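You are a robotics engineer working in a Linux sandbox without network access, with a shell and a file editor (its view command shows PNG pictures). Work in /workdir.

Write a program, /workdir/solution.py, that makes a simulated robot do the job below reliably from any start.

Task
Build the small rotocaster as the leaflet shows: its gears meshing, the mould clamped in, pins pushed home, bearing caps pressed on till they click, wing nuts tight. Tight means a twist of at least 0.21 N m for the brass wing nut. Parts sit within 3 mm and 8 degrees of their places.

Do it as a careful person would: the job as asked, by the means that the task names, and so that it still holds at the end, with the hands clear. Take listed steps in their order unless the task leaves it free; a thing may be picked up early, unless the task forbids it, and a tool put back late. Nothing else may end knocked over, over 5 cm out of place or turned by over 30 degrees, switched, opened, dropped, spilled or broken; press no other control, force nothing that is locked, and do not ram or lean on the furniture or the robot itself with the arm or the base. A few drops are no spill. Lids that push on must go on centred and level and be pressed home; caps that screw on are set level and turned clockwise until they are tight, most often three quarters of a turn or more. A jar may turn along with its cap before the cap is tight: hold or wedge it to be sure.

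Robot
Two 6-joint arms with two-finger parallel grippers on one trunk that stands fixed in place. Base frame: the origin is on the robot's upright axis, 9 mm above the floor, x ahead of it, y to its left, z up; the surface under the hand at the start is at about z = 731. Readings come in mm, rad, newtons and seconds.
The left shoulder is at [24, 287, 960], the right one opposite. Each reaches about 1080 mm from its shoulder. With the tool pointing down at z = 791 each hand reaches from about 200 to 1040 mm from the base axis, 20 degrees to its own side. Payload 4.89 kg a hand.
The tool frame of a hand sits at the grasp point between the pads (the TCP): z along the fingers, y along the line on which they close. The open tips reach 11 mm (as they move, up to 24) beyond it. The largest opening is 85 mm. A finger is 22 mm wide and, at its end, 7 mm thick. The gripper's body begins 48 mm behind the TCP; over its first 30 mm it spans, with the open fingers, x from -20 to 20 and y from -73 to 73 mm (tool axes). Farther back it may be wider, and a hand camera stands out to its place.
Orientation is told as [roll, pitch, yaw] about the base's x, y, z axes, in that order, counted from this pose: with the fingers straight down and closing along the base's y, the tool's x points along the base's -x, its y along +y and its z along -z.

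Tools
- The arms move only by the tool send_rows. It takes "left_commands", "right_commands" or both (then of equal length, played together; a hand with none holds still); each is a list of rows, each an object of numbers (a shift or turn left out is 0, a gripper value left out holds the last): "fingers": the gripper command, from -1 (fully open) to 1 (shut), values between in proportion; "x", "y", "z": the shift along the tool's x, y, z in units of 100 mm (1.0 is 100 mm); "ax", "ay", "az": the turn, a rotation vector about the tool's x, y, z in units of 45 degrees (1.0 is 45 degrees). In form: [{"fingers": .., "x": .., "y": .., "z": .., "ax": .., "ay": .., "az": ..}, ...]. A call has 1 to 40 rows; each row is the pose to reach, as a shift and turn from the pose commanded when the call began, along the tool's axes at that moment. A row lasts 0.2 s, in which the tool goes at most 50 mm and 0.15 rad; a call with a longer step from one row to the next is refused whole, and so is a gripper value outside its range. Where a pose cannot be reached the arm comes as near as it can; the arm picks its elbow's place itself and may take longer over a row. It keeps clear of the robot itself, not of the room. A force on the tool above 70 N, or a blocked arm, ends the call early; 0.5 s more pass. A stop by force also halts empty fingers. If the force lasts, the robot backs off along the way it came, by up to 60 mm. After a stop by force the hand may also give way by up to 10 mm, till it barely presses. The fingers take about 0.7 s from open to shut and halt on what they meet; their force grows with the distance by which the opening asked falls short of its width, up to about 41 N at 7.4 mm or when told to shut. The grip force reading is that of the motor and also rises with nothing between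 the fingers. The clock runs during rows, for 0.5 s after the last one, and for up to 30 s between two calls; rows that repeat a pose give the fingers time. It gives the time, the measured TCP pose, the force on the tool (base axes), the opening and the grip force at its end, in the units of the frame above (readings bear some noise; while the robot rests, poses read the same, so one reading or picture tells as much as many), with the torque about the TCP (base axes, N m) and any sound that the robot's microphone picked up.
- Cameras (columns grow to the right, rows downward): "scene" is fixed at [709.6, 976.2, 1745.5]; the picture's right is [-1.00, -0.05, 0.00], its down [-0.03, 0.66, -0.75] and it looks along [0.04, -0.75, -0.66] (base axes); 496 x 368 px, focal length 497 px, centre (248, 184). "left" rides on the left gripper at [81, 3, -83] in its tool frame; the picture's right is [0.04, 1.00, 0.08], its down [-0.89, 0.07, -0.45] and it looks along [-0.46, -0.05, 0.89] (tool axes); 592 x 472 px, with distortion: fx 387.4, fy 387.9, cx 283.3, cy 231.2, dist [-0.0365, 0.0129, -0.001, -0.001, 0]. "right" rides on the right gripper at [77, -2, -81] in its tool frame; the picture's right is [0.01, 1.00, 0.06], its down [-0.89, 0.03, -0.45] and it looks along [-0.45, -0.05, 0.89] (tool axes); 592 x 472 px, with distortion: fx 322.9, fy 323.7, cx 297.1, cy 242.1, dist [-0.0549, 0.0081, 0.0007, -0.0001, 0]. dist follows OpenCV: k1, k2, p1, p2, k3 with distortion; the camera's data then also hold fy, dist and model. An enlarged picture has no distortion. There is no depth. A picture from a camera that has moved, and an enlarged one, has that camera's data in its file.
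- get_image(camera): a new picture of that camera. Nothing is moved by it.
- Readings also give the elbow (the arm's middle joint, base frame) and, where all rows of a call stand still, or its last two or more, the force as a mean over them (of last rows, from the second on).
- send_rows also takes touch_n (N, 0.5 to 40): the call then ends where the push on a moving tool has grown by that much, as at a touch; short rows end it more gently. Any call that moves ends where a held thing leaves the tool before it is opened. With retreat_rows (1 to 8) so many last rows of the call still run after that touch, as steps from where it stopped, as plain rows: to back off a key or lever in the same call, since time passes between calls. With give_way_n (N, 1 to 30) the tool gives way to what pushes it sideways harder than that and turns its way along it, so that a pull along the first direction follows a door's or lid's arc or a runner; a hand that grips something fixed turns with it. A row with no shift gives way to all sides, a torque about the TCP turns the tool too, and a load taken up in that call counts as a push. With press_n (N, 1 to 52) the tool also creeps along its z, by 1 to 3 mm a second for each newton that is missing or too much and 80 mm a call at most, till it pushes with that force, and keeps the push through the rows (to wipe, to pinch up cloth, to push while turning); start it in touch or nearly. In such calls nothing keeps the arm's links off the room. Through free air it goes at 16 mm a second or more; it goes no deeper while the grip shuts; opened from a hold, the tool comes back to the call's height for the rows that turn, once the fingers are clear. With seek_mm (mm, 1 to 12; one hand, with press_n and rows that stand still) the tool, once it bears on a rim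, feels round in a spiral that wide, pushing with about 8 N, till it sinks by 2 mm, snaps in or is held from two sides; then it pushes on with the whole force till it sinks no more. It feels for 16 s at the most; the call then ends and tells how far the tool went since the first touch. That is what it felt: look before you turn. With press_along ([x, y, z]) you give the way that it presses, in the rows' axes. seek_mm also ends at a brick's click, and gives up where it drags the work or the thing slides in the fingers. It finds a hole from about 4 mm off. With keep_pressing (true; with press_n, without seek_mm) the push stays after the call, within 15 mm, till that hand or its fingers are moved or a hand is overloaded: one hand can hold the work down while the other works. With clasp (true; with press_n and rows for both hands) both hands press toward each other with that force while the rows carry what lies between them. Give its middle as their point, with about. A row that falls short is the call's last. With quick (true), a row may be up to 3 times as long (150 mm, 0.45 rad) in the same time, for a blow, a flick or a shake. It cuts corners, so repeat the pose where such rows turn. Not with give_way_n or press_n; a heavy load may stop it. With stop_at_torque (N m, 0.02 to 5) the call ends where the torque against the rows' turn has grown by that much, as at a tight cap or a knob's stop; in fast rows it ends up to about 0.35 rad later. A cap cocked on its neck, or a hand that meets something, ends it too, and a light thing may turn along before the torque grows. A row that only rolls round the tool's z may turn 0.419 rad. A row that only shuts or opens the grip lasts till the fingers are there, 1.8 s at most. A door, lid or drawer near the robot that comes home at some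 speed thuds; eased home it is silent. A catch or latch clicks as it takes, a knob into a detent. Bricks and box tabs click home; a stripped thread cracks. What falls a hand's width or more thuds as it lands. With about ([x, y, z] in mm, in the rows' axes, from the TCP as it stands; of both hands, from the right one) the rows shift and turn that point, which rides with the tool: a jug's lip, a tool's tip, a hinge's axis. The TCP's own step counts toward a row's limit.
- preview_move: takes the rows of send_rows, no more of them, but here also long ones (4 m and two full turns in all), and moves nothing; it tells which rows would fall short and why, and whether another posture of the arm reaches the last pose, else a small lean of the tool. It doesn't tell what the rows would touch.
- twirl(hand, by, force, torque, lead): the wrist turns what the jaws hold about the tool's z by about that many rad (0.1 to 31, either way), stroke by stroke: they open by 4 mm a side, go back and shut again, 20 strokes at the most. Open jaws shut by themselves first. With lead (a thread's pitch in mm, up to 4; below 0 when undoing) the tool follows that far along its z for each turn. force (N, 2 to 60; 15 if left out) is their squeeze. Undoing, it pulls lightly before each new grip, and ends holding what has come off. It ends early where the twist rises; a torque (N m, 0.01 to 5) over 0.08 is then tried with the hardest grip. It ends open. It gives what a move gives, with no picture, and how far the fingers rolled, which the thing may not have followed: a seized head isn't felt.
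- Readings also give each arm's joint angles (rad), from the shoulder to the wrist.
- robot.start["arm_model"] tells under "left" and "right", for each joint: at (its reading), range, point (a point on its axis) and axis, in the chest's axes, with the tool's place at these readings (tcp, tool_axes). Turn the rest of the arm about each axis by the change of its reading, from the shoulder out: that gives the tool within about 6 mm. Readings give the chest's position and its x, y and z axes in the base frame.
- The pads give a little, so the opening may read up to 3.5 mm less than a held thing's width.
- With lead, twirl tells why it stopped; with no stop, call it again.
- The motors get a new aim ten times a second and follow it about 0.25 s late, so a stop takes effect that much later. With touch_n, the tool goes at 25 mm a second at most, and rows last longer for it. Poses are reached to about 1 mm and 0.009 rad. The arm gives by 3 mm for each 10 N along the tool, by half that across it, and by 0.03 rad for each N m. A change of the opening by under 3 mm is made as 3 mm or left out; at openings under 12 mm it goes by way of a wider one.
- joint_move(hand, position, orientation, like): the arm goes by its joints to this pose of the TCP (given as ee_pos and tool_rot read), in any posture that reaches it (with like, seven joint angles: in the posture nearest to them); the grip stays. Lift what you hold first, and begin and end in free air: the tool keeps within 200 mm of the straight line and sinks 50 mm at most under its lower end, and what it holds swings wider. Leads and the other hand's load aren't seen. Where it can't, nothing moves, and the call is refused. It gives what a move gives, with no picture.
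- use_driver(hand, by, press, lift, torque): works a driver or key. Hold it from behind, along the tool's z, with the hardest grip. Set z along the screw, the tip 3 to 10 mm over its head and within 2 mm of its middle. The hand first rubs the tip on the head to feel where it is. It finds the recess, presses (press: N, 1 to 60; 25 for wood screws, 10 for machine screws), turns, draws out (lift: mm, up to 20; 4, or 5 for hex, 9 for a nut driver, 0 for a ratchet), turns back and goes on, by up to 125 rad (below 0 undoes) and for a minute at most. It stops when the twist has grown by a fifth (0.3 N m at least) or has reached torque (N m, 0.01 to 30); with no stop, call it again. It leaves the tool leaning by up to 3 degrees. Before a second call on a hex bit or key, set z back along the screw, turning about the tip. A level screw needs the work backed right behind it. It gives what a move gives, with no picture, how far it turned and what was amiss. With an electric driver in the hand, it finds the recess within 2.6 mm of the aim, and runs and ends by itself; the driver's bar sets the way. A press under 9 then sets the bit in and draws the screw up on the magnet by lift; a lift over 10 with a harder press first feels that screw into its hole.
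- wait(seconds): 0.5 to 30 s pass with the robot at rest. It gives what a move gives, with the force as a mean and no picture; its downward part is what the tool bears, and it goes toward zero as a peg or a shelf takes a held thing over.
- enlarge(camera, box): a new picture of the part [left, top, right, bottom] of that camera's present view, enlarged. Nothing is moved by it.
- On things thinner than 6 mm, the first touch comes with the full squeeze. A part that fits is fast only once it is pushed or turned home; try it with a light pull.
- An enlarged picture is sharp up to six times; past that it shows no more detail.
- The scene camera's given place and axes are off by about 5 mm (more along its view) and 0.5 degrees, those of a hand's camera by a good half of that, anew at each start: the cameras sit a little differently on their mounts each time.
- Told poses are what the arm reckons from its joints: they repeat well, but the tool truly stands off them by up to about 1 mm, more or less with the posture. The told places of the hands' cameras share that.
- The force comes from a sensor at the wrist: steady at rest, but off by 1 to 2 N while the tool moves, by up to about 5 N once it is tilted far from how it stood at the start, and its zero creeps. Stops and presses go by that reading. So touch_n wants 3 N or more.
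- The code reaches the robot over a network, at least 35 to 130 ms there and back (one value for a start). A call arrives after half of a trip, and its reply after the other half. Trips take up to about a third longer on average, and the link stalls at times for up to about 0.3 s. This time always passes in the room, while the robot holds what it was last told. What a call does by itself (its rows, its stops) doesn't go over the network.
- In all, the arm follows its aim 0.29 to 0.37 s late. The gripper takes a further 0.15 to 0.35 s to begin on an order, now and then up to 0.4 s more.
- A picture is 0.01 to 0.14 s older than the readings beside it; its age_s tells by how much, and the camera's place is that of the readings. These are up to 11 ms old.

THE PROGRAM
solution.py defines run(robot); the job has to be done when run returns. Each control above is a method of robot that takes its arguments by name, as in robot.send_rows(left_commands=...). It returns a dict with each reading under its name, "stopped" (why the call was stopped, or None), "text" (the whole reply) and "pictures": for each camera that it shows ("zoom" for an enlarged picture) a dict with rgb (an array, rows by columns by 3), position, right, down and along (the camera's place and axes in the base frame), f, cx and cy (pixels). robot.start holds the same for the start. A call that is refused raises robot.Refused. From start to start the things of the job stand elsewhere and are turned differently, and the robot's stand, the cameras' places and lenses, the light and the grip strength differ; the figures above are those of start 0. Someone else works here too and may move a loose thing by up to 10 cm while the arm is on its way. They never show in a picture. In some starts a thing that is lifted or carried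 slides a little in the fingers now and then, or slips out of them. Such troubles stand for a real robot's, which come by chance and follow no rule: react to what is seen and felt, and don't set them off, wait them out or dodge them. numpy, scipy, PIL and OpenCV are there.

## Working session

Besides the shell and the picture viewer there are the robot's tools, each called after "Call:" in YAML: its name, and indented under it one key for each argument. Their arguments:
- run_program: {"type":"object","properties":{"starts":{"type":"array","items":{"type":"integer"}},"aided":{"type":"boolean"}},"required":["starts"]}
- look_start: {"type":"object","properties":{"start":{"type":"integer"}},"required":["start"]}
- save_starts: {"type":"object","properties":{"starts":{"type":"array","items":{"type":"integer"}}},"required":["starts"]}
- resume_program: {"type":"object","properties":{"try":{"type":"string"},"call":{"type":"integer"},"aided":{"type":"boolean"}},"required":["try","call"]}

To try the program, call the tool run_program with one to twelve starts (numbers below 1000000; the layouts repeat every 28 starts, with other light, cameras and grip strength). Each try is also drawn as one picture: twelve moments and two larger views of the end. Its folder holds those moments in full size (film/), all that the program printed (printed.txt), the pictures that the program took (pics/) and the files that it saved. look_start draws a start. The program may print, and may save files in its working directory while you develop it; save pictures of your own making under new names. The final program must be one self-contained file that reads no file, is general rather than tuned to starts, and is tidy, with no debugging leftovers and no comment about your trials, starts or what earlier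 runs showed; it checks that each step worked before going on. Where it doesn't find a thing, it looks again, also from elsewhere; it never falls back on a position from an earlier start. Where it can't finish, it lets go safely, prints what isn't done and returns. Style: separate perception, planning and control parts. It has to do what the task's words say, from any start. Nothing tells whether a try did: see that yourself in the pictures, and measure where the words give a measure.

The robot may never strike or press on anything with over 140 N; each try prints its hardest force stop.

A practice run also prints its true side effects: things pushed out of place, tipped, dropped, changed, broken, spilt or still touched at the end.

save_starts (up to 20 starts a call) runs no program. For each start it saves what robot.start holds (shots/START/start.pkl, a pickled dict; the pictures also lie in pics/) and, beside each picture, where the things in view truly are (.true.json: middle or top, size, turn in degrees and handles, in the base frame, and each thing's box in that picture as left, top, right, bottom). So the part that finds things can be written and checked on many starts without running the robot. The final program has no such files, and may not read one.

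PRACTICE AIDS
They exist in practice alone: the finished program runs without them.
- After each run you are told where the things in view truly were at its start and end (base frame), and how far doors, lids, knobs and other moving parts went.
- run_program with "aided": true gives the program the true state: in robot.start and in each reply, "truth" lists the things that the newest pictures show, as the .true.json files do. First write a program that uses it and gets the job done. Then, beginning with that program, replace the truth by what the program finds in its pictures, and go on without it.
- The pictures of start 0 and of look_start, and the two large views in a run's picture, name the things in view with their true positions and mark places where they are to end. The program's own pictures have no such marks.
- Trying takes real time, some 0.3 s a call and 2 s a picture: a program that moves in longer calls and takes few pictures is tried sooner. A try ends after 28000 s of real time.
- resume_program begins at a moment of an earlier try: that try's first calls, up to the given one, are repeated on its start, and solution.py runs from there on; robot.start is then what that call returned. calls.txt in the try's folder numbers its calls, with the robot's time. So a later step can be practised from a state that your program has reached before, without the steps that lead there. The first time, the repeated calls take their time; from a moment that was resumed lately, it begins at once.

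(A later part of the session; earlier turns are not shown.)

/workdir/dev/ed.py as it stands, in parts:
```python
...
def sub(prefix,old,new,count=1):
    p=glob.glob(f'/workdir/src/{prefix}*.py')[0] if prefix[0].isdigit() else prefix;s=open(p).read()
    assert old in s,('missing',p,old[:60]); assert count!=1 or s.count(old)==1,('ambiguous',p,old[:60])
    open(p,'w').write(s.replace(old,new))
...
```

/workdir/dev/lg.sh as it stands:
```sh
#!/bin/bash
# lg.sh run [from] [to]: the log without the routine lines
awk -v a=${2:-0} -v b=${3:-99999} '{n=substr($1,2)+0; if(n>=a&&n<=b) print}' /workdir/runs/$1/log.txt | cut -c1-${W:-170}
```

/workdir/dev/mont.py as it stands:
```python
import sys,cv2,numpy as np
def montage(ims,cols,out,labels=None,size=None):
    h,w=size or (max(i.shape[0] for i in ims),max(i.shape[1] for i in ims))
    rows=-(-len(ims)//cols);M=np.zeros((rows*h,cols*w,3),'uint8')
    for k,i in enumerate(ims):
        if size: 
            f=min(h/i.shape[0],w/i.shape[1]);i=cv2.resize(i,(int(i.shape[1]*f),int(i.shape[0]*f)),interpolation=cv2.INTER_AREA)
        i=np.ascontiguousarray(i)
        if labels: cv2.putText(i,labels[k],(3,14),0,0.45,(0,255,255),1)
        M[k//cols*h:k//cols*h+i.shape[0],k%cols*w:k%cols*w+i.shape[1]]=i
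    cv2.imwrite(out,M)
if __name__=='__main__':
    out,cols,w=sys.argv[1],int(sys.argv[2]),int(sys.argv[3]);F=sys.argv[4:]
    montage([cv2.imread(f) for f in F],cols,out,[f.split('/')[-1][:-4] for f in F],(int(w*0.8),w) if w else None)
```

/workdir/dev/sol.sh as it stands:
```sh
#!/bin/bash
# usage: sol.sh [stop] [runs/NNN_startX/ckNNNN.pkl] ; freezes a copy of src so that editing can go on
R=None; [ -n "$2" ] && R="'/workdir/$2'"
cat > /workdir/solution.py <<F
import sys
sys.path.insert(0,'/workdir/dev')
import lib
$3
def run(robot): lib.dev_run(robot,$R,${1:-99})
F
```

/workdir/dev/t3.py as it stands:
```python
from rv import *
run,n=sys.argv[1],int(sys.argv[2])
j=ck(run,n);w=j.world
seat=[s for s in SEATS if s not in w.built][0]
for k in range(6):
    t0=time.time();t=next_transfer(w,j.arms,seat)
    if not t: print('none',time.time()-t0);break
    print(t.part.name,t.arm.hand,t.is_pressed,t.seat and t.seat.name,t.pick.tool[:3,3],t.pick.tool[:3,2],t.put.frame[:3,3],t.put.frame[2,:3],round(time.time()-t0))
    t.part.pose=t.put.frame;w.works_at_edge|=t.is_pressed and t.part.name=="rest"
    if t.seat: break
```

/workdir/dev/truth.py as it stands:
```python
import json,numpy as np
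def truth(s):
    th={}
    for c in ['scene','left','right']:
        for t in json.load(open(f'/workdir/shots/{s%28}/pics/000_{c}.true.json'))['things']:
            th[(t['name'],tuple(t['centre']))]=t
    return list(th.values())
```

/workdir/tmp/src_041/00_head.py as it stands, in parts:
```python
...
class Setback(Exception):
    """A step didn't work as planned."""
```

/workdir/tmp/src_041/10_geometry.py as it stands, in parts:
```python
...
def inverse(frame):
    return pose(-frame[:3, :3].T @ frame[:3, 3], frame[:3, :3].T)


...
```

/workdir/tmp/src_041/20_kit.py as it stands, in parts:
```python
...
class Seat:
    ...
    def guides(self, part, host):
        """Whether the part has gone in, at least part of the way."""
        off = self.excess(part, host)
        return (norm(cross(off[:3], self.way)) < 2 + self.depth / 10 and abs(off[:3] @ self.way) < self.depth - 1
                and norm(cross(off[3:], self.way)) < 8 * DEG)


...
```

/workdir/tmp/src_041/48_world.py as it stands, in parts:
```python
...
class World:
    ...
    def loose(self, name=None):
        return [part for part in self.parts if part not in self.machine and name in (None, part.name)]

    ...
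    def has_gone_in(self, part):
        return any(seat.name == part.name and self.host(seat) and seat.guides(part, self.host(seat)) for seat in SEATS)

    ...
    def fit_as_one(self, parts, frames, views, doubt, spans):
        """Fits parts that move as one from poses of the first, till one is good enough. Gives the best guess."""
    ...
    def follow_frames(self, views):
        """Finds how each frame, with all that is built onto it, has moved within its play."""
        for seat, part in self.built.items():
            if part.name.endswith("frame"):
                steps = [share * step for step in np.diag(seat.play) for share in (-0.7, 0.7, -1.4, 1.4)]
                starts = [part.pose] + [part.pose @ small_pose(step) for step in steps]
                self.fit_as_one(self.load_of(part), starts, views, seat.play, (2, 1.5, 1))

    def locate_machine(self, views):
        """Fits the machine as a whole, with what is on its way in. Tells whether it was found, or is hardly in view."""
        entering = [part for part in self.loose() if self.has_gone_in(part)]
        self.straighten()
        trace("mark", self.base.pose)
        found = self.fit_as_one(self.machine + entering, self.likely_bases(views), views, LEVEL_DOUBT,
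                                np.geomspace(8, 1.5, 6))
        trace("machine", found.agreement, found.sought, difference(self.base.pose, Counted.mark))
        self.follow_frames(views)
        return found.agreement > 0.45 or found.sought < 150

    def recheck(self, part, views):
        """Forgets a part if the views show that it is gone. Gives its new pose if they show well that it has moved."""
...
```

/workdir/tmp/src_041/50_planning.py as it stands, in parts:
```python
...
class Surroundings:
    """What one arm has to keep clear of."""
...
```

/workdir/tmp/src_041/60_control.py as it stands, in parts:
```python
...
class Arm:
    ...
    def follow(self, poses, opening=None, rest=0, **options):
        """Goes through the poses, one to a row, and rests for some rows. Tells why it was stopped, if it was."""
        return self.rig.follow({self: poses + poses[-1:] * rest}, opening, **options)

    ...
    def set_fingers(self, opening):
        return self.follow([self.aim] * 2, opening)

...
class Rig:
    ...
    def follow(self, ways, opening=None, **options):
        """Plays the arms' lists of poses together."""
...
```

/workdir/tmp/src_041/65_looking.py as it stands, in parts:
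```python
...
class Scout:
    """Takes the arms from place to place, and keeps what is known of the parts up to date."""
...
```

```bash
cd /workdir; grep -E "SETBACK|gone|dropped|SHORT|not touching" runs/041_*/log.txt | grep -v "wing nut isn't home" | cut -c15-130 | sed 's/log.txt://' | uniq -f1; sed -n '/built 14/,$p' runs/041_start153/log.txt | grep -E "twists|seated|grip|touch|\] in " | awk '/twists/{gsub(/[\[\]]/,"");m=0;for(i=3;i<=NF;i++)if($i>m)m=$i;printf "%s(%d) ",m,NF-2;next}{print "\n"$0}' | grep -v '^$' | cut -c1-260
```

```text
145/[110] SETBACK the upright has slipped out of the fingers
145/[110] dropped upright [785.45  69.8  183.99]
147/[122] SETBACK the base has shifted
147/[212] SETBACK the pin isn't where it was
148/[122] SETBACK the base has shifted
148/[1050] SETBACK the crank has slipped out of the fingers
148/[1050] dropped crank [901.6  264.38  76.93]
149/[335] SETBACK the rest's seat can't be watched
149/[660] SETBACK the mould has slid too far in the fingers
150/[126] SETBACK the fingers didn't close properly on the wing nut
150/[327] SETBACK the rest has slipped out of the fingers
150/[327] dropped rest [ 904.38 -309.54   81.98]
151/[122] SETBACK the base has shifted
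152/[451] SETBACK the fingers didn't close properly on the short cap
152/[1081] SETBACK the crank has slipped out of the fingers
152/[1081] dropped crank [769.55 378.27  62.14]
154/[152] SETBACK the base met something on its way
155/[37] SETBACK the clamp bar isn't where it was
156/[112] SETBACK the base has slipped out of the fingers
156/[112] dropped base [ 779.53 -100.22   26.49]
156/[265] SETBACK the rest has slipped out of the fingers
156/[265] dropped rest [ 844.75 -392.29  322.21]
156/[361] gone crank 0.13 0.52
156/[581] SETBACK the wing nut has slipped out of the fingers
156/[581] dropped wing nut [676.27  91.08 107.11]
[615] grip wing nut right -0.59 1.74 1.5 0.48
[636] in [-0.39 -0.02  5.1 ]
[666] seated wing nut [ 0.62 -0.17  2.09] [ -0.74  -0.45 -44.98]
[675] grip wing nut right -0.59 1.72 1.5 1.15
0.05(6) 0.04(5) 0.04(5) 0.05(9) 0.04(5) 0.04(5) 0.04(5) 0.03(5) 0.04(5) 0.04(5) 0.05(9) 0.03(5) 0.03(5) 0.04(5) 0.04(5) 
[803] seated wing nut [-0.63 -0.64 -0.63] [-0.11 -0.   19.07]
[810] grip wing nut left -0.59 1.87 1.5 0.45
[823] in [-0.27  0.05  2.12]
0.12(18) 0.11(18) 
[878] seated wing nut [0.97 0.39 3.08] [-0.65  0.29 23.25]
[887] grip wing nut right -0.59 1.8 1.5 0.48
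0.1(18) 0.11(18) 0.15(18) 0.16(18) 0.12(18) 0.18(18) 0.18(18) 0.13(18) 0.19(18) 0.22(18) 0.24(18) 0.23(18) 0.22(18) 
[1153] seated wing nut [-0.03  0.12  0.09] [ -0.43  -1.02 -68.37]
[1160] touching [-2.16  1.11  8.43]
[1165] grip wing nut right -0.59 2.04 1.83 0.4
0.24(18) 0.27(18) 0.25(18) 0.28(18) 0.15(18) 0.15(18) 0.17(18) 0.18(18) 0.18(18) 0.19(18) 0.19(18) 0.19(18) 0.22(18) 0.24(18) 0.28(18) 0.32(18) 0.33(18) 0.36(18) 0.4(18) 0.45(18) 0.45(18) 0.52(14) 
[1596] touched [-1.53  0.66  9.24]
[1600] seated wing nut [0.06 0.02 0.3 ] [ 0.23  1.17 61.36]
[1607] touching [-2.22  0.71  8.11]
[1612] grip wing nut right -0.59 2.14 1.83 0.64
0.59(4) 
[1622] touched [-2.49  0.74 10.03]
[1626] seated wing nut [ 0.26 -0.65 -0.6 ] [ 0.55  0.49 31.8 ]
[1633] grip crank left -0.11 2.04 1.5 0.38
[1653] in [-0.07 -1.16  0.42]
[1659] seated crank [ 0.16 -0.48 -0.38] [ 5.43  0.21 -0.24]
```

```bash
cd /workdir; W=150 dev/lg.sh 041_start156 578 640 | grep -vE "review|machine|line up|measure"; W=150 dev/lg.sh 041_start154 140 175 | grep -vE "review|line up|measure"; grep -n "has_gone_in" src/*.py | cut -c1-150
```

```text
[579] grip wing nut left -0.54 1.55 1.5 0.35
[580] drawn [-0.4  -0.06  0.85] False
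[581] stopped in row 10 (left hand): the held thing left the tool; the commanded pose is now the  thud
[581] SETBACK the wing nut has slipped out of the fingers
[581] == built 14 t 996 real 1251
[581] dropped wing nut [676.27  91.08 107.11]
[591] spot wing nut 0.78 1.63 [690.85 175.66 754.38]
[597] stray wing nut 0.63 1.62 [691.26 175.86   7.65] [-0.   -0.01  1.  ] True
[600] confirm wing nut 0.78
[603] grip wing nut right -0.54 1.68 1.5 0.85
[604] drawn [ 0.3  -0.01  1.18] False
[619] in [ 0.19 -0.09  5.4 ]
[143] machine 0.97 221 [14.57  4.69 -0.   -0.   -0.    0.07]
[152] machine 0.9 1858 [ 0.78  0.45 -0.01  0.   -0.   -0.  ]
[152] SETBACK the base met something on its way
[152] == built 0 t 292 real 594
[154] machine 0.9 514 [ 0.62 -0.03  0.01  0.   -0.   -0.  ]
[156] machine 0.95 218 [-0.33  0.18  0.01 -0.   -0.    0.  ]
[159] grip base right 0.24 0.14 0.01 10.03
[163] machine 0.95 230 [ 8.98  0.26  0.   -0.   -0.   -0.01]
[163] == built 0 t 317 real 614
[165] machine 0.94 247 [-0.01  0.01  0.   -0.   -0.   -0.  ]
[168] machine 0.97 209 [-0.97 -0.77  0.    0.   -0.    0.  ]
[171] grip base left -0.06 0.01 0.0 0.38
[175] machine 0.98 207 [ 1.89  0.37 -0.   -0.   -0.    0.  ]
[175] == built 0 t 338 real 628
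src/48_world.py:58:    def has_gone_in(self, part):
src/48_world.py:160:        entering = [part for part in self.loose() if self.has_gone_in(part)]
src/48_world.py:196:        if part in self.machine or self.has_gone_in(part):
src/57_steps.py:63:        if world.moved.count(part.name) < 3 * part.kind.count and not world.has_gone_in(part):
src/57_steps.py:79:    parts = started or [part for part in world.loose(seat.name) if not world.has_gone_in(part)]
src/80_job.py:44:        elif world.has_gone_in(transfer.part):
```

```bash
cd /workdir/dev; cat > /tmp/e1.py <<'E'
from ed import *
sub('48','''    def has_gone_in(self, part):
        return any(seat.name == part.name and self.host(seat) and seat.guides(part, self.host(seat)) for seat in SEATS)
''','''    def entered_host(self, part):
        """The part of the machine into whose seat the part has gone, if only part of the way, or None."""
        hosts = [(seat, self.host(seat)) for seat in SEATS if seat.name == part.name]
        return next((host for seat, host in hosts if host and seat.guides(part, host)), None)
''')
sub('48','''        entering = [part for part in self.loose() if self.has_gone_in(part)]
''','''        entering = {part: (host, inverse(host.pose) @ part.pose)
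                    for part in self.loose() if (host := self.entered_host(part))}
''')
sub('48','''self.fit_as_one(self.machine + entering, self''','''self.fit_as_one([*self.machine, *entering], self''')
sub('48','''        self.follow_frames(views)
        return found''','''        self.follow_frames(views)
        for part, (host, place) in entering.items():
            part.pose = host.pose @ place
        return found''')
E
PYTHONPATH=. python3 /tmp/e1.py; sed -i 's/has_gone_in/entered_host/' ../src/*.py; ls; grep -l "hook" *.py ../tmp/*.py 2>/dev/null; cat ../src/60_control.py
```

```text
__pycache__
build.py
cad0.py
cad1.py
cad2.py
cal1.py
cal2.py
col1.py
col2.py
collect1.py
collect2.py
dbg.py
det1.py
det2.py
ed.py
g1.py
ins.py
lg.sh
lib.py
mini.py
mont.py
o1.py
pc.py
plan1.py
qs.py
rv.py
sol.sh
st1.py
survey_sol.py
sv.py
t1.py
t2.py
t3.py
top.py
truth.py
vs.py
lib.py
# ======================================================================================================================
# Control: the arms
# ======================================================================================================================

MOST_ROWS = 40


def steps_between(start, goal, shift=ROW_SHIFT, angle=ROW_TURN):
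    """Poses, one to a row, on the straight way from the start to the goal."""
    way = difference(goal, start)
    count = int(max(norm(way[:3]) / shift, norm(way[3:]) / angle)) + 1
    return [between(start, goal, (k + 1) / count) for k in range(count)]


class Arm:
    """One arm with its gripper and its camera. The aim is its commanded pose, the tool its measured one."""

    def __init__(self, rig, hand):
        self.rig, self.hand = rig, hand
        self.model = ArmModel(hand, rig.robot.start)
        self.held, self.hold, self.dropped = None, None, None
        self.whim = np.zeros((3, 3))
        self.read(rig.robot.start)
        self.aim = self.tool
        self.camera = Camera()
        self.lens = View(rig.robot.start["pictures"][hand], self.camera, None)
        self.mount = inverse(self.tool) @ self.lens.told

    def read(self, reply):
        self.tool = tool_down(reply[f"{self.hand}_ee_pos"], *reply[f"{self.hand}_tool_rot"])
        self.width = reply[f"{self.hand}_width"]
        self.force = np.array(reply.get(f"{self.hand}_mean force", reply[f"{self.hand}_wrist_force"]))
        self.torque = np.array(reply[f"{self.hand}_wrist_torque"])
        self.carry_along()

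    def carry_along(self):
        if self.held:
            self.held.pose = self.tool @ self.hold

    def take(self, part):
        """Notes that the part, as it now stands, rides with the tool."""
        self.held, self.hold = part, inverse(self.tool) @ part.pose

    @property
    def roll(self):
        return self.model.roll(self.tool)

    @property
    def other(self):
        return next(arm for arm in self.rig.arms if arm is not self)

    @property
    def eye(self):
        return (self.tool @ self.mount)[:3, 3]

    def faces(self, point):
        """Whether the point is near the middle of the camera's view."""
        return unit(apply(inverse(self.tool @ self.mount), point))[2] > 0.99

    def dislike(self, tools):
        """A cost by the tool's attitude. Its whim is drawn anew after a setback, so that a new try goes another way."""
        return np.sum(tools[..., :3, :3] * self.whim, (-2, -1))

    def body(self, tool=None, width=None):
        tool, width = self.tool if tool is None else tool, self.width if width is None else width
        return Boxes.join([gripper_boxes(round(width)).moved(tool), self.model.links(tool)])

    def rows(self, poses, opening=None):
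        rows = []
        for frame in poses:
            step = inverse(self.aim) @ frame
            values = np.r_[step[:3, 3] / 100, turn_vector(step[:3, :3]) / (45 * DEG)]
            rows.append(dict(zip(("x", "y", "z", "ax", "ay", "az"), values.tolist())))
            if opening is not None:
                rows[-1]["fingers"] = float(np.clip(1 - 2 * opening / WIDEST, -1, 1))
        return rows

    def follow(self, poses, opening=None, rest=0, **options):
        """Goes through the poses, one to a row, and rests for some rows. Tells why it was stopped, if it was."""
        return self.rig.follow({self: poses + poses[-1:] * rest}, opening, **options)

    def move(self, goal, speed=ROW_SHIFT, **options):
        """Takes the aim straight to the goal, at so many mm a row."""
        return self.follow(steps_between(self.aim, goal, speed, min(ROW_TURN, speed / 150)), **options)

    def steer(self, goal, speed=15, rest=2, **options):
        """Takes the measured tool, which must be at rest, straight to the goal."""
        self.aim = self.tool
        return self.move(goal, speed, rest=rest, **options)

    def settle(self, goal, point, way, tolerance=0.3):
        """Steers to the goal, and comes anew till a point in the tool's frame is true across the way.

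        The arm leaves out very small changes and lands a little differently each time.
        """
        self.steer(goal)
        for count in range(8):
            off = difference(goal, self.tool, point)[:3]
            if norm(cross(off, way)) < tolerance * (1 + count / 8):
                break
            aim = shifted(self.aim, 0.6 * off)
            self.follow([shifted(aim, 2 - 3 * way)] * 2 + [aim], rest=1)

    def way_left(self, home, way):
        return way @ difference(home, self.tool)[:3]

    def advance(self, home, way, beyond, **options):
        """Goes slowly along a way, without any change across it, to a little beyond a pose."""
        return self.shift(way * (self.way_left(home, way) + beyond), 2, **options)

    def align(self, home, way):
        """Takes the tool onto the line along which it goes home, no deeper than it is."""
        self.steer(shifted(home, -self.way_left(home, way) * way), 5)

    def press(self, way, force, **options):
        """Lets the tool creep along a way till it pushes with a force."""
        self.follow([self.aim] * 5, press_n=force, press_along=(way @ self.aim[:3, :3]).tolist(), **options)
        trace("seek", self.rig.robot.text)
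        self.aim = self.tool

    def push(self, home, way, force, until=None):
        """Pushes home ever harder, up to a force or till a sound is heard, and eases off. Tells if it was heard."""
        free, heard = self.force, bool(until) and until in self.rig.heard
        for _ in range(30):
            load = free - self.force
            if heard or load @ way > force or self.way_left(home, way) < -7:
                break
            give = 0.1 * cross(way, cross(way, load))
            self.shift(way * np.clip(0.4 * (force - load @ way), 1.5, 5) + give, 3, rest=1)
            heard = bool(until) and until in self.rig.heard
        trace("pushed", free - self.force, heard)
        for _ in range(8):
            if (load := (free - self.force) @ way) > 6:
                self.shift(-0.27 * load * way, 5, rest=1)
        return heard

    def draw(self, way, force):
        """Pulls the held part along a way, with no more than a force, and tells whether it came along."""
        start = self.aim
        trace("mark", self.force)
        if stopped := self.shift(way, 10, touch_n=force):
            self.move(start, 10, rest=1)
        trace("drawn", Counted.mark - self.force, bool(stopped))
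        return not stopped

    def spin(self, angle, speed, **options):
        """Rolls the tool about its own axis, by so many rad a row."""
        angles = np.linspace(0, angle, int(np.ceil(abs(angle) / speed)) + 1)[1:]
        return self.follow([self.aim @ pose(rotation=turn(step * Z)) for step in angles], **options)

    def shift(self, way, speed=15, **options):
        return self.move(shifted(self.aim, way), speed, **options)

    def set_fingers(self, opening):
        return self.follow([self.aim] * 2, opening)

    def look(self, points=None, margin=12.0):
        """A view of all that the camera sees, or one enlarged about the given points."""
        low, high = np.zeros(2), self.lens.size
        if points is not None:
            local = apply(inverse(self.tool @ self.mount @ self.camera.frame), points)
            scale = self.lens.focal / np.maximum(local[:, 2:], 20)
            low, high = (np.clip(pick((local[:, :2] + way * margin) * scale, 0) + self.lens.middle, 0, self.lens.size)
                         for pick, way in ((np.min, -1), (np.max, 1)))
            half = self.lens.size * max(*((high - low) / self.lens.size), 1 / 6) / 2
            middle = np.clip((low + high) / 2, half, self.lens.size - half)
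            low, high = middle - half, middle + half
        reply = self.rig.robot.enlarge(camera=self.hand, box=[round(float(v)) for v in (*low, *high)])
        picture = reply["pictures"]["zoom"]
        self.tool = camera_frame(picture) @ inverse(self.mount)
        self.carry_along()
        return View(picture, self.camera, Boxes.join([arm.body() for arm in self.rig.arms]))


class Rig:
    """The robot with its two arms."""

    def __init__(self, robot):
        self.robot = robot
        self.arms = [Arm(self, hand) for hand in HANDS]
        self.heard = ""

    def call(self, control, **arguments):
        try:
            reply = getattr(self.robot, control)(**arguments)
        except self.robot.Refused as refusal:
            raise Setback(f"the robot refused a move: {refusal}") from refusal
        for arm in self.arms:
            arm.read(reply)
        self.heard = reply["text"].partition("heard:")[2]
        trace("reply", reply["stopped"], self.heard, reply["text"])
        for arm in self.arms:
            if arm.held and (arm.width < 2 or f"({arm.hand} hand): the held thing left" in reply["text"]):
                arm.held, arm.dropped, arm.aim = None, arm.held, arm.tool
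                raise Setback(f"the {arm.dropped.name} has slipped out of the fingers")
        return reply["stopped"] or ("out of reach" if "out of reach" in reply["text"] else None)

    def follow(self, ways, opening=None, **options):
        """Plays the arms' lists of poses together."""
        length = max(map(len, ways.values()))
        for first in range(0, length, MOST_ROWS):
            pieces = {arm: (way + way[-1:] * (length - len(way)))[first:first + MOST_ROWS] for arm, way in ways.items()}
            stopped = self.call("send_rows", **options,
                                **{f"{arm.hand}_commands": arm.rows(piece, opening) for arm, piece in pieces.items()})
            for arm, piece in pieces.items():
                arm.aim = arm.tool if stopped else piece[-1]
            if stopped:
                return stopped
        return None
```

```bash
cd /workdir; cat > dev/inj.py <<'E'
"""practice only: lets go of carried parts now and then, to exercise the recoveries"""
import lib,random
R=random.Random()
P={'wing nut':.45,'clamp bar':.35,'mould':.35,'inner frame':.35,'outer frame':.25,'crank':.2,'upright':.1,'short cap':.06,'long cap':.03,'pin':.04,'rest':.04}
old=lib.Scout.try_travel;N=[0]
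def try_travel(self,arm,goal,opening=None,roundabout=True):
    if arm.held and N[0]<5 and R.random()<P.get(arm.held.name,0):
        route=lib.Surroundings(self.world,arm).route(goal,opening,roundabout)
        if route and len(route)>7:
            k=R.randrange(1,min(14,len(route)-4));part=arm.held;N[0]+=1;P[part.name]*=.6
            arm.follow(route[:k],rest=1);arm.held=None;arm.follow([arm.aim]*3,min(85,arm.width+16));arm.set_fingers(0)
            arm.dropped,arm.aim=part,arm.tool
            raise lib.Setback(f'INJECTED drop of the {part.name}')
    return old(self,arm,goal,opening,roundabout)
lib.Scout.try_travel=try_travel
E
dev/sol.sh 99 "" "import inj"; rm -rf tmp/src_042; cp -r src tmp/src_042; cd dev; python3 t3.py 041_start153 666 | head -3
```

```text
wing nut right False wing nut [801.24 -87.34 946.51] [ 0.01  0.   -1.  ] [801.28 -87.8  918.7 ] [ 0. -0.  1.] 0
```

Call:
run_program:
  starts: [157,158,159,160,161,162,163,164]

```text
start 157: the program ran to its end; ended at 2238 s after 1183 calls; force stops 0; side effects: none; picture: runs/042_start157/film.png
truly, at the start (base frame, mm): caster base middle [934.0, 93.0, 761.0], turned 94.0 degrees; caster upright middle [787.0, 0.0, 798.0], turned -143.0 degrees; locking pin middle [679.0, 208.0, 742.0], turned -95.0 degrees; loading rest middle [890.0, -281.0, 789.0], turned -14.0 degrees; caster upright middle [877.0, -117.0, 798.0], turned -75.0 degrees; locking pin middle [674.0, 86.0, 742.0], turned -87.0 degrees; loading rest middle [981.0, -325.0, 789.0], turned 9.0 degrees; outer frame middle [821.0, 403.0, 750.0], turned -6.0 degrees; inner frame middle [770.0, -227.0, 770.0], turned 14.0 degrees; trial mould middle [783.0, -406.0, 756.0], turned -99.0 degrees; clamp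 bar middle [704.0, -27.0, 739.0], turned 164.0 degrees; caster crank middle [887.0, 558.0, 744.0], turned 97.0 degrees; long bearing cap middle [733.0, 114.0, 741.0], turned 20.0 degrees; long bearing cap middle [956.0, -180.0, 741.0], turned 6.0 degrees; short bearing cap middle [788.0, 129.0, 741.0], turned -125.0 degrees; short bearing cap middle [788.0, 639.0, 741.0], turned 171.0 degrees
truly, at the end (base frame, mm): caster base middle [788.0, -75.0, 761.0], turned 96.0 degrees; caster upright middle [804.0, -224.0, 819.0], turned 96.0 degrees; locking pin middle [807.0, -239.0, 774.0], turned 0.0 degrees; loading rest middle [783.0, -23.0, 798.0], turned -84.0 degrees; caster upright middle [773.0, 75.0, 819.0], turned -84.0 degrees; locking pin middle [770.0, 90.0, 774.0], turned -1.0 degrees; loading rest middle [794.0, -127.0, 798.0], turned 96.0 degrees; outer frame middle [775.0, -65.0, 873.0], turned 96.0 degrees; inner frame middle [774.0, -76.0, 892.0], turned 95.0 degrees; trial mould middle [787.0, -71.0, 885.0], turned 96.0 degrees; clamp bar middle [788.0, -75.0, 915.0], turned -85.0 degrees; caster crank middle [800.0, 119.0, 864.0], turned -174.0 degrees; long bearing cap middle [773.0, 75.0, 882.0], turned -84.0 degrees; long bearing cap middle [804.0, -224.0, 882.0], turned -84.0 degrees; short bearing cap middle [863.0, -67.0, 888.0], turned -84.0 degrees; short bearing cap middle [714.0, -82.0, 888.0], turned 96.0 degrees
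The rotocaster is built.
calls 1183 t 2238 real 2398 setbacks 8

start 158: the program ran to its end; ended at 1979 s after 1189 calls; force stops 0; side effects: none; picture: runs/042_start158/film.png
truly, at the start (base frame, mm): caster base middle [905.0, -64.0, 767.0], turned -88.0 degrees; caster upright middle [670.0, -584.0, 801.0], turned 161.0 degrees; locking pin middle [638.0, 37.0, 750.0], turned -100.0 degrees; loading rest middle [982.0, -329.0, 793.0], turned 12.0 degrees; caster upright middle [743.0, -145.0, 801.0], turned 134.0 degrees; locking pin middle [745.0, -212.0, 750.0], turned -91.0 degrees; loading rest middle [851.0, -513.0, 793.0], turned -8.0 degrees; outer frame middle [816.0, 219.0, 758.0], turned 12.0 degrees; inner frame middle [721.0, -367.0, 776.0], turned 137.0 degrees; trial mould middle [785.0, -665.0, 764.0], turned 5.0 degrees; clamp bar middle [663.0, -170.0, 748.0], turned 6.0 degrees; caster crank middle [826.0, 405.0, 752.0], turned 5.0 degrees; long bearing cap middle [676.0, -49.0, 749.0], turned 0.0 degrees; long bearing cap middle [726.0, -43.0, 749.0], turned -153.0 degrees; short bearing cap middle [644.0, -66.0, 749.0], turned 91.0 degrees; short bearing cap middle [688.0, 61.0, 749.0], turned -79.0 degrees
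truly, at the end (base frame, mm): caster base middle [783.0, -50.0, 767.0], turned -80.0 degrees; caster upright middle [806.0, -184.0, 820.0], turned 100.0 degrees; locking pin middle [756.0, 98.0, 779.0], turned -177.0 degrees; loading rest middle [774.0, -3.0, 802.0], turned 100.0 degrees; caster upright middle [759.0, 85.0, 820.0], turned 100.0 degrees; locking pin middle [809.0, -198.0, 779.0], turned 19.0 degrees; loading rest middle [790.0, -97.0, 802.0], turned 100.0 degrees; outer frame middle [769.0, -43.0, 869.0], turned 100.0 degrees; inner frame middle [769.0, -53.0, 887.0], turned 100.0 degrees; trial mould middle [781.0, -47.0, 880.0], turned 100.0 degrees; clamp bar middle [782.0, -51.0, 907.0], turned -81.0 degrees; caster crank middle [779.0, 126.0, 861.0], turned -170.0 degrees; long bearing cap middle [806.0, -184.0, 878.0], turned -81.0 degrees; long bearing cap middle [759.0, 85.0, 878.0], turned 100.0 degrees; short bearing cap middle [715.0, -62.0, 883.0], turned 100.0 degrees; short bearing cap middle [849.0, -38.0, 883.0], turned -80.0 degrees
The rotocaster is built.
calls 1189 t 1979 real 2459 setbacks 4

start 159: the program ran to its end; ended at 1510 s after 836 calls; force stops 0; side effects: none; picture: runs/042_start159/film.png
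truly, at the start (base frame, mm): caster base middle [925.0, 161.0, 775.0], turned -87.0 degrees; caster upright middle [986.0, -106.0, 811.0], turned 158.0 degrees; locking pin middle [747.0, 265.0, 757.0], turned 19.0 degrees; loading rest middle [810.0, -167.0, 802.0], turned 1.0 degrees; caster upright middle [833.0, -302.0, 811.0], turned -29.0 degrees; locking pin middle [738.0, 706.0, 757.0], turned 156.0 degrees; loading rest middle [979.0, -230.0, 802.0], turned -23.0 degrees; outer frame middle [833.0, 453.0, 765.0], turned 3.0 degrees; inner frame middle [679.0, -118.0, 783.0], turned -2.0 degrees; trial mould middle [1092.0, -189.0, 771.0], turned 63.0 degrees; clamp bar middle [715.0, 90.0, 754.0], turned 64.0 degrees; caster crank middle [989.0, 594.0, 759.0], turned 16.0 degrees; long bearing cap middle [673.0, 316.0, 756.0], turned -175.0 degrees; long bearing cap middle [669.0, 171.0, 756.0], turned 16.0 degrees; short bearing cap middle [645.0, 401.0, 756.0], turned -78.0 degrees; short bearing cap middle [757.0, 202.0, 756.0], turned 94.0 degrees
truly, at the end (base frame, mm): caster base middle [741.0, 100.0, 775.0], turned -94.0 degrees; caster upright middle [730.0, -45.0, 831.0], turned -94.0 degrees; locking pin middle [752.0, 259.0, 787.0], turned 168.0 degrees; loading rest middle [744.0, 150.0, 811.0], turned -94.0 degrees; caster upright middle [752.0, 245.0, 831.0], turned 85.0 degrees; locking pin middle [728.0, -59.0, 787.0], turned 2.0 degrees; loading rest middle [736.0, 50.0, 811.0], turned -95.0 degrees; outer frame middle [730.0, 111.0, 882.0], turned 86.0 degrees; inner frame middle [729.0, 101.0, 901.0], turned 85.0 degrees; trial mould middle [742.0, 104.0, 894.0], turned 85.0 degrees; clamp bar middle [741.0, 100.0, 923.0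], turned -95.0 degrees; caster crank middle [950.0, 584.0, 759.0], turned -12.0 degrees; long bearing cap middle [752.0, 245.0, 892.0], turned -94.0 degrees; long bearing cap middle [730.0, -45.0, 892.0], turned -94.0 degrees; short bearing cap middle [813.0, 95.0, 898.0], turned -94.0 degrees; short bearing cap middle [669.0, 106.0, 898.0], turned 85.0 degrees
Stopped: there is no way to get the wing nut to its seat.
Not done: fit the wing nut, tighten a wing nut, tighten a wing nut, fit the crank, check the machine.
calls 836 t 1510 real 1715 setbacks 16

start 160: the program ran to its end; ended at 2760 s after 1356 calls; force stops 0; side effects: none; picture: runs/042_start160/film.png
truly, at the start (base frame, mm): caster base middle [943.0, -76.0, 765.0], turned 84.0 degrees; caster upright middle [768.0, -593.0, 803.0], turned -143.0 degrees; locking pin middle [681.0, 87.0, 747.0], turned -116.0 degrees; loading rest middle [901.0, -476.0, 794.0], turned -2.0 degrees; caster upright middle [783.0, -290.0, 803.0], turned -15.0 degrees; locking pin middle [681.0, -43.0, 747.0], turned -48.0 degrees; loading rest middle [957.0, -432.0, 794.0], turned 6.0 degrees; outer frame middle [839.0, 233.0, 755.0], turned 3.0 degrees; inner frame middle [772.0, -441.0, 775.0], turned 106.0 degrees; trial mould middle [1042.0, -391.0, 761.0], turned -30.0 degrees; clamp bar middle [694.0, -159.0, 743.0], turned 3.0 degrees; caster crank middle [810.0, 412.0, 749.0], turned 60.0 degrees; long bearing cap middle [662.0, 462.0, 746.0], turned -25.0 degrees; long bearing cap middle [740.0, -77.0, 746.0], turned -11.0 degrees; short bearing cap middle [643.0, -130.0, 746.0], turned 97.0 degrees; short bearing cap middle [739.0, 360.0, 746.0], turned -3.0 degrees
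truly, at the end (base frame, mm): caster base middle [768.0, -75.0, 765.0], turned 92.0 degrees; caster upright middle [763.0, 77.0, 824.0], turned -88.0 degrees; locking pin middle [763.0, 93.0, 778.0], turned 173.0 degrees; loading rest middle [767.0, -22.0, 803.0], turned 92.0 degrees; caster upright middle [773.0, -226.0, 824.0], turned -88.0 degrees; locking pin middle [774.0, -243.0, 778.0], turned -176.0 degrees; loading rest middle [771.0, -127.0, 803.0], turned 92.0 degrees; outer frame middle [756.0, -64.0, 878.0], turned 92.0 degrees; inner frame middle [754.0, -75.0, 898.0], turned 92.0 degrees; trial mould middle [768.0, -70.0, 891.0], turned 92.0 degrees; clamp bar middle [769.0, -75.0, 921.0], turned -90.0 degrees; caster crank middle [794.0, 120.0, 870.0], turned -178.0 degrees; long bearing cap middle [763.0, 77.0, 888.0], turned -89.0 degrees; long bearing cap middle [773.0, -226.0, 888.0], turned -88.0 degrees; short bearing cap middle [693.0, -76.0, 894.0], turned -88.0 degrees; short bearing cap middle [843.0, -72.0, 894.0], turned 92.0 degrees
The rotocaster is built.
calls 1356 t 2760 real 3273 setbacks 13

start 161: the program ran to its end; ended at 2859 s after 1552 calls; force stops 0; side effects: none; picture: runs/042_start161/film.png
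truly, at the start (base frame, mm): caster base middle [891.0, -146.0, 774.0], turned -97.0 degrees; caster upright middle [745.0, -200.0, 809.0], turned -73.0 degrees; locking pin middle [687.0, 21.0, 757.0], turned -80.0 degrees; loading rest middle [787.0, -427.0, 800.0], turned -4.0 degrees; caster upright middle [691.0, -279.0, 809.0], turned 154.0 degrees; locking pin middle [638.0, -4.0, 757.0], turned -94.0 degrees; loading rest middle [888.0, -411.0, 800.0], turned -2.0 degrees; outer frame middle [806.0, 226.0, 764.0], turned -13.0 degrees; inner frame middle [637.0, -426.0, 782.0], turned -104.0 degrees; trial mould middle [1010.0, -503.0, 770.0], turned -77.0 degrees; clamp bar middle [631.0, -177.0, 754.0], turned 11.0 degrees; caster crank middle [910.0, 339.0, 758.0], turned 49.0 degrees; long bearing cap middle [738.0, -24.0, 756.0], turned 135.0 degrees; long bearing cap middle [625.0, 87.0, 756.0], turned -21.0 degrees; short bearing cap middle [698.0, 101.0, 756.0], turned -32.0 degrees; short bearing cap middle [733.0, -121.0, 756.0], turned 55.0 degrees
truly, at the end (base frame, mm): caster base middle [746.0, -125.0, 774.0], turned -94.0 degrees; caster upright middle [756.0, 15.0, 828.0], turned -94.0 degrees; locking pin middle [735.0, -279.0, 786.0], turned -177.0 degrees; loading rest middle [750.0, -76.0, 809.0], turned 86.0 degrees; caster upright middle [736.0, -264.0, 828.0], turned -94.0 degrees; locking pin middle [757.0, 30.0, 786.0], turned -12.0 degrees; loading rest middle [742.0, -173.0, 809.0], turned 86.0 degrees; outer frame middle [735.0, -115.0, 878.0], turned 86.0 degrees; inner frame middle [732.0, -125.0, 896.0], turned 86.0 degrees; trial mould middle [746.0, -123.0, 889.0], turned 86.0 degrees; clamp bar middle [745.0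, -126.0, 917.0], turned -95.0 degrees; caster crank middle [787.0, 50.0, 870.0], turned 176.0 degrees; long bearing cap middle [736.0, -264.0, 887.0], turned -94.0 degrees; long bearing cap middle [756.0, 16.0, 887.0], turned -94.0 degrees; short bearing cap middle [815.0, -131.0, 892.0], turned -94.0 degrees; short bearing cap middle [676.0, -121.0, 892.0], turned 86.0 degrees
The rotocaster is built.
calls 1552 t 2859 real 3852 setbacks 11

start 162: the program ran to its end; ended at 2568 s after 1568 calls; force stops 0; side effects: none; picture: runs/042_start162/film.png
truly, at the start (base frame, mm): caster base middle [836.0, -17.0, 763.0], turned -96.0 degrees; caster upright middle [713.0, -250.0, 797.0], turned 147.0 degrees; locking pin middle [618.0, 80.0, 747.0], turned -78.0 degrees; loading rest middle [826.0, -434.0, 789.0], turned 13.0 degrees; caster upright middle [984.0, -480.0, 797.0], turned -70.0 degrees; locking pin middle [989.0, -130.0, 747.0], turned -79.0 degrees; loading rest middle [966.0, -314.0, 789.0], turned 25.0 degrees; outer frame middle [762.0, 257.0, 754.0], turned 10.0 degrees; inner frame middle [703.0, -411.0, 772.0], turned -5.0 degrees; trial mould middle [778.0, -567.0, 760.0], turned -123.0 degrees; clamp bar middle [635.0, -205.0, 744.0], turned 16.0 degrees; caster crank middle [921.0, 419.0, 748.0], turned 46.0 degrees; long bearing cap middle [739.0, 532.0, 746.0], turned 80.0 degrees; long bearing cap middle [687.0, -119.0, 746.0], turned -95.0 degrees; short bearing cap middle [672.0, -40.0, 746.0], turned -112.0 degrees; short bearing cap middle [620.0, -52.0, 746.0], turned 66.0 degrees
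truly, at the end (base frame, mm): caster base middle [743.0, -75.0, 763.0], turned -84.0 degrees; caster upright middle [729.0, 61.0, 816.0], turned -84.0 degrees; locking pin middle [728.0, 75.0, 775.0], turned 13.0 degrees; loading rest middle [738.0, -28.0, 798.0], turned 96.0 degrees; caster upright middle [757.0, -210.0, 816.0], turned -84.0 degrees; locking pin middle [759.0, -223.0, 775.0], turned 177.0 degrees; loading rest middle [747.0, -121.0, 798.0], turned 96.0 degrees; outer frame middle [731.0, -66.0, 865.0], turned 96.0 degrees; inner frame middle [730.0, -75.0, 882.0], turned 96.0 degrees; trial mould middle [742.0, -71.0, 876.0], turned 95.0 degrees; clamp bar middle [741.0, -75.0, 903.0], turned 94.0 degrees; caster crank middle [753.0, 101.0, 857.0], turned -174.0 degrees; long bearing cap middle [729.0, 61.0, 873.0], turned -84.0 degrees; long bearing cap middle [757.0, -210.0, 873.0], turned 96.0 degrees; short bearing cap middle [810.0, -68.0, 879.0], turned -84.0 degrees; short bearing cap middle [676.0, -81.0, 879.0], turned 96.0 degrees
The rotocaster is built.
calls 1568 t 2568 real 3734 setbacks 5

start 163: the program ran to its end; ended at 4431 s after 1906 calls; force stops 0; side effects: rc nut0 on the floor; picture: runs/042_start163/film.png
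truly, at the start (base frame, mm): caster base middle [925.0, 243.0, 767.0], turned -95.0 degrees; caster upright middle [1048.0, -20.0, 802.0], turned -46.0 degrees; locking pin middle [649.0, 256.0, 749.0], turned 108.0 degrees; loading rest middle [854.0, -149.0, 794.0], turned 9.0 degrees; caster upright middle [840.0, -285.0, 802.0], turned 123.0 degrees; locking pin middle [754.0, 414.0, 749.0], turned -134.0 degrees; loading rest middle [927.0, -128.0, 794.0], turned 13.0 degrees; outer frame middle [837.0, 561.0, 757.0], turned -1.0 degrees; inner frame middle [715.0, -18.0, 775.0], turned -6.0 degrees; trial mould middle [754.0, -150.0, 763.0], turned 30.0 degrees; clamp bar middle [696.0, 114.0, 746.0], turned 115.0 degrees; caster crank middle [973.0, 749.0, 751.0], turned -12.0 degrees; long bearing cap middle [754.0, 266.0, 748.0], turned 6.0 degrees; long bearing cap middle [632.0, 411.0, 748.0], turned -164.0 degrees; short bearing cap middle [677.0, 390.0, 748.0], turned 76.0 degrees; short bearing cap middle [724.0, 773.0, 748.0], turned 43.0 degrees
truly, at the end (base frame, mm): caster base middle [744.0, 151.0, 767.0], turned -90.0 degrees; caster upright middle [745.0, 6.0, 822.0], turned -90.0 degrees; locking pin middle [742.0, 311.0, 779.0], turned 174.0 degrees; loading rest middle [744.0, 202.0, 803.0], turned -90.0 degrees; caster upright middle [743.0, 296.0, 822.0], turned -90.0 degrees; locking pin middle [745.0, -8.0, 779.0], turned 170.0 degrees; loading rest middle [744.0, 101.0, 803.0], turned 90.0 degrees; outer frame middle [732.0, 161.0, 874.0], turned 90.0 degrees; inner frame middle [731.0, 151.0, 893.0], turned 90.0 degrees; trial mould middle [743.0, 155.0, 886.0], turned 90.0 degrees; clamp bar middle [743.0, 151.0, 915.0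], turned 89.0 degrees; caster crank middle [973.0, 749.0, 751.0], turned -12.0 degrees; long bearing cap middle [745.0, 6.0, 884.0], turned -89.0 degrees; long bearing cap middle [743.0, 296.0, 884.0], turned -89.0 degrees; short bearing cap middle [816.0, 151.0, 889.0], turned 91.0 degrees; short bearing cap middle [672.0, 150.0, 889.0], turned 90.0 degrees
Stopped: the wing nut wasn't found.
Not done: fit the wing nut, tighten a wing nut, tighten a wing nut, fit the crank, check the machine.
calls 1906 t 4431 real 3826 setbacks 16

start 164: the program ran to its end; ended at 2162 s after 975 calls; force stops 0; side effects: none; picture: runs/042_start164/film.png
truly, at the start (base frame, mm): caster base middle [882.0, 171.0, 758.0], turned -88.0 degrees; caster upright middle [1002.0, -68.0, 796.0], turned 47.0 degrees; locking pin middle [641.0, 313.0, 739.0], turned -87.0 degrees; loading rest middle [843.0, -164.0, 787.0], turned -24.0 degrees; caster upright middle [793.0, -315.0, 796.0], turned -84.0 degrees; locking pin middle [688.0, 248.0, 739.0], turned -90.0 degrees; loading rest middle [927.0, -177.0, 787.0], turned -13.0 degrees; outer frame middle [825.0, 484.0, 748.0], turned 2.0 degrees; inner frame middle [709.0, -119.0, 767.0], turned 138.0 degrees; trial mould middle [674.0, -323.0, 754.0], turned 95.0 degrees; clamp bar middle [657.0, 52.0, 736.0], turned 17.0 degrees; caster crank middle [952.0, 651.0, 741.0], turned 40.0 degrees; long bearing cap middle [732.0, 283.0, 738.0], turned -179.0 degrees; long bearing cap middle [860.0, -48.0, 738.0], turned 91.0 degrees; short bearing cap middle [680.0, 650.0, 738.0], turned -130.0 degrees; short bearing cap middle [727.0, 215.0, 738.0], turned 94.0 degrees
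truly, at the end (base frame, mm): caster base middle [748.0, 101.0, 758.0], turned -87.0 degrees; caster upright middle [741.0, 252.0, 816.0], turned 93.0 degrees; locking pin middle [739.0, 267.0, 771.0], turned 176.0 degrees; loading rest middle [745.0, 160.0, 797.0], turned -87.0 degrees; caster upright middle [756.0, -50.0, 816.0], turned 93.0 degrees; locking pin middle [757.0, -66.0, 771.0], turned 176.0 degrees; loading rest middle [750.0, 91.0, 774.0], turned -94.0 degrees; outer frame middle [825.0, 484.0, 748.0], turned 2.0 degrees; inner frame middle [779.0, -330.0, 767.0], turned 128.0 degrees; trial mould middle [674.0, -323.0, 754.0], turned 95.0 degrees; clamp bar middle [760.0, -150.0, 736.0], turned 60.0 degrees; caster crank middle [952.0, 651.0, 741.0], turned 40.0 degrees; long bearing cap middle [1036.0, 426.0, 738.0], turned -60.0 degrees; long bearing cap middle [660.0, -200.0, 738.0], turned -120.0 degrees; short bearing cap middle [680.0, 650.0, 738.0], turned -130.0 degrees; short bearing cap middle [1036.0, 351.0, 738.0], turned 60.0 degrees
Stopped: the rest wasn't seen in its seat.
Not done: fit the rest, fit the rest, fit the outer frame, fit the long cap, fit the long cap, fit the inner frame, fit the short cap, fit the short cap, fit the mould, fit the clamp bar, fit the wing nut, fit the wing nut, tighten a wing nut, tighten a wing nut, fit the crank, check the machine.
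calls 975 t 2162 real 2052 setbacks 15
```

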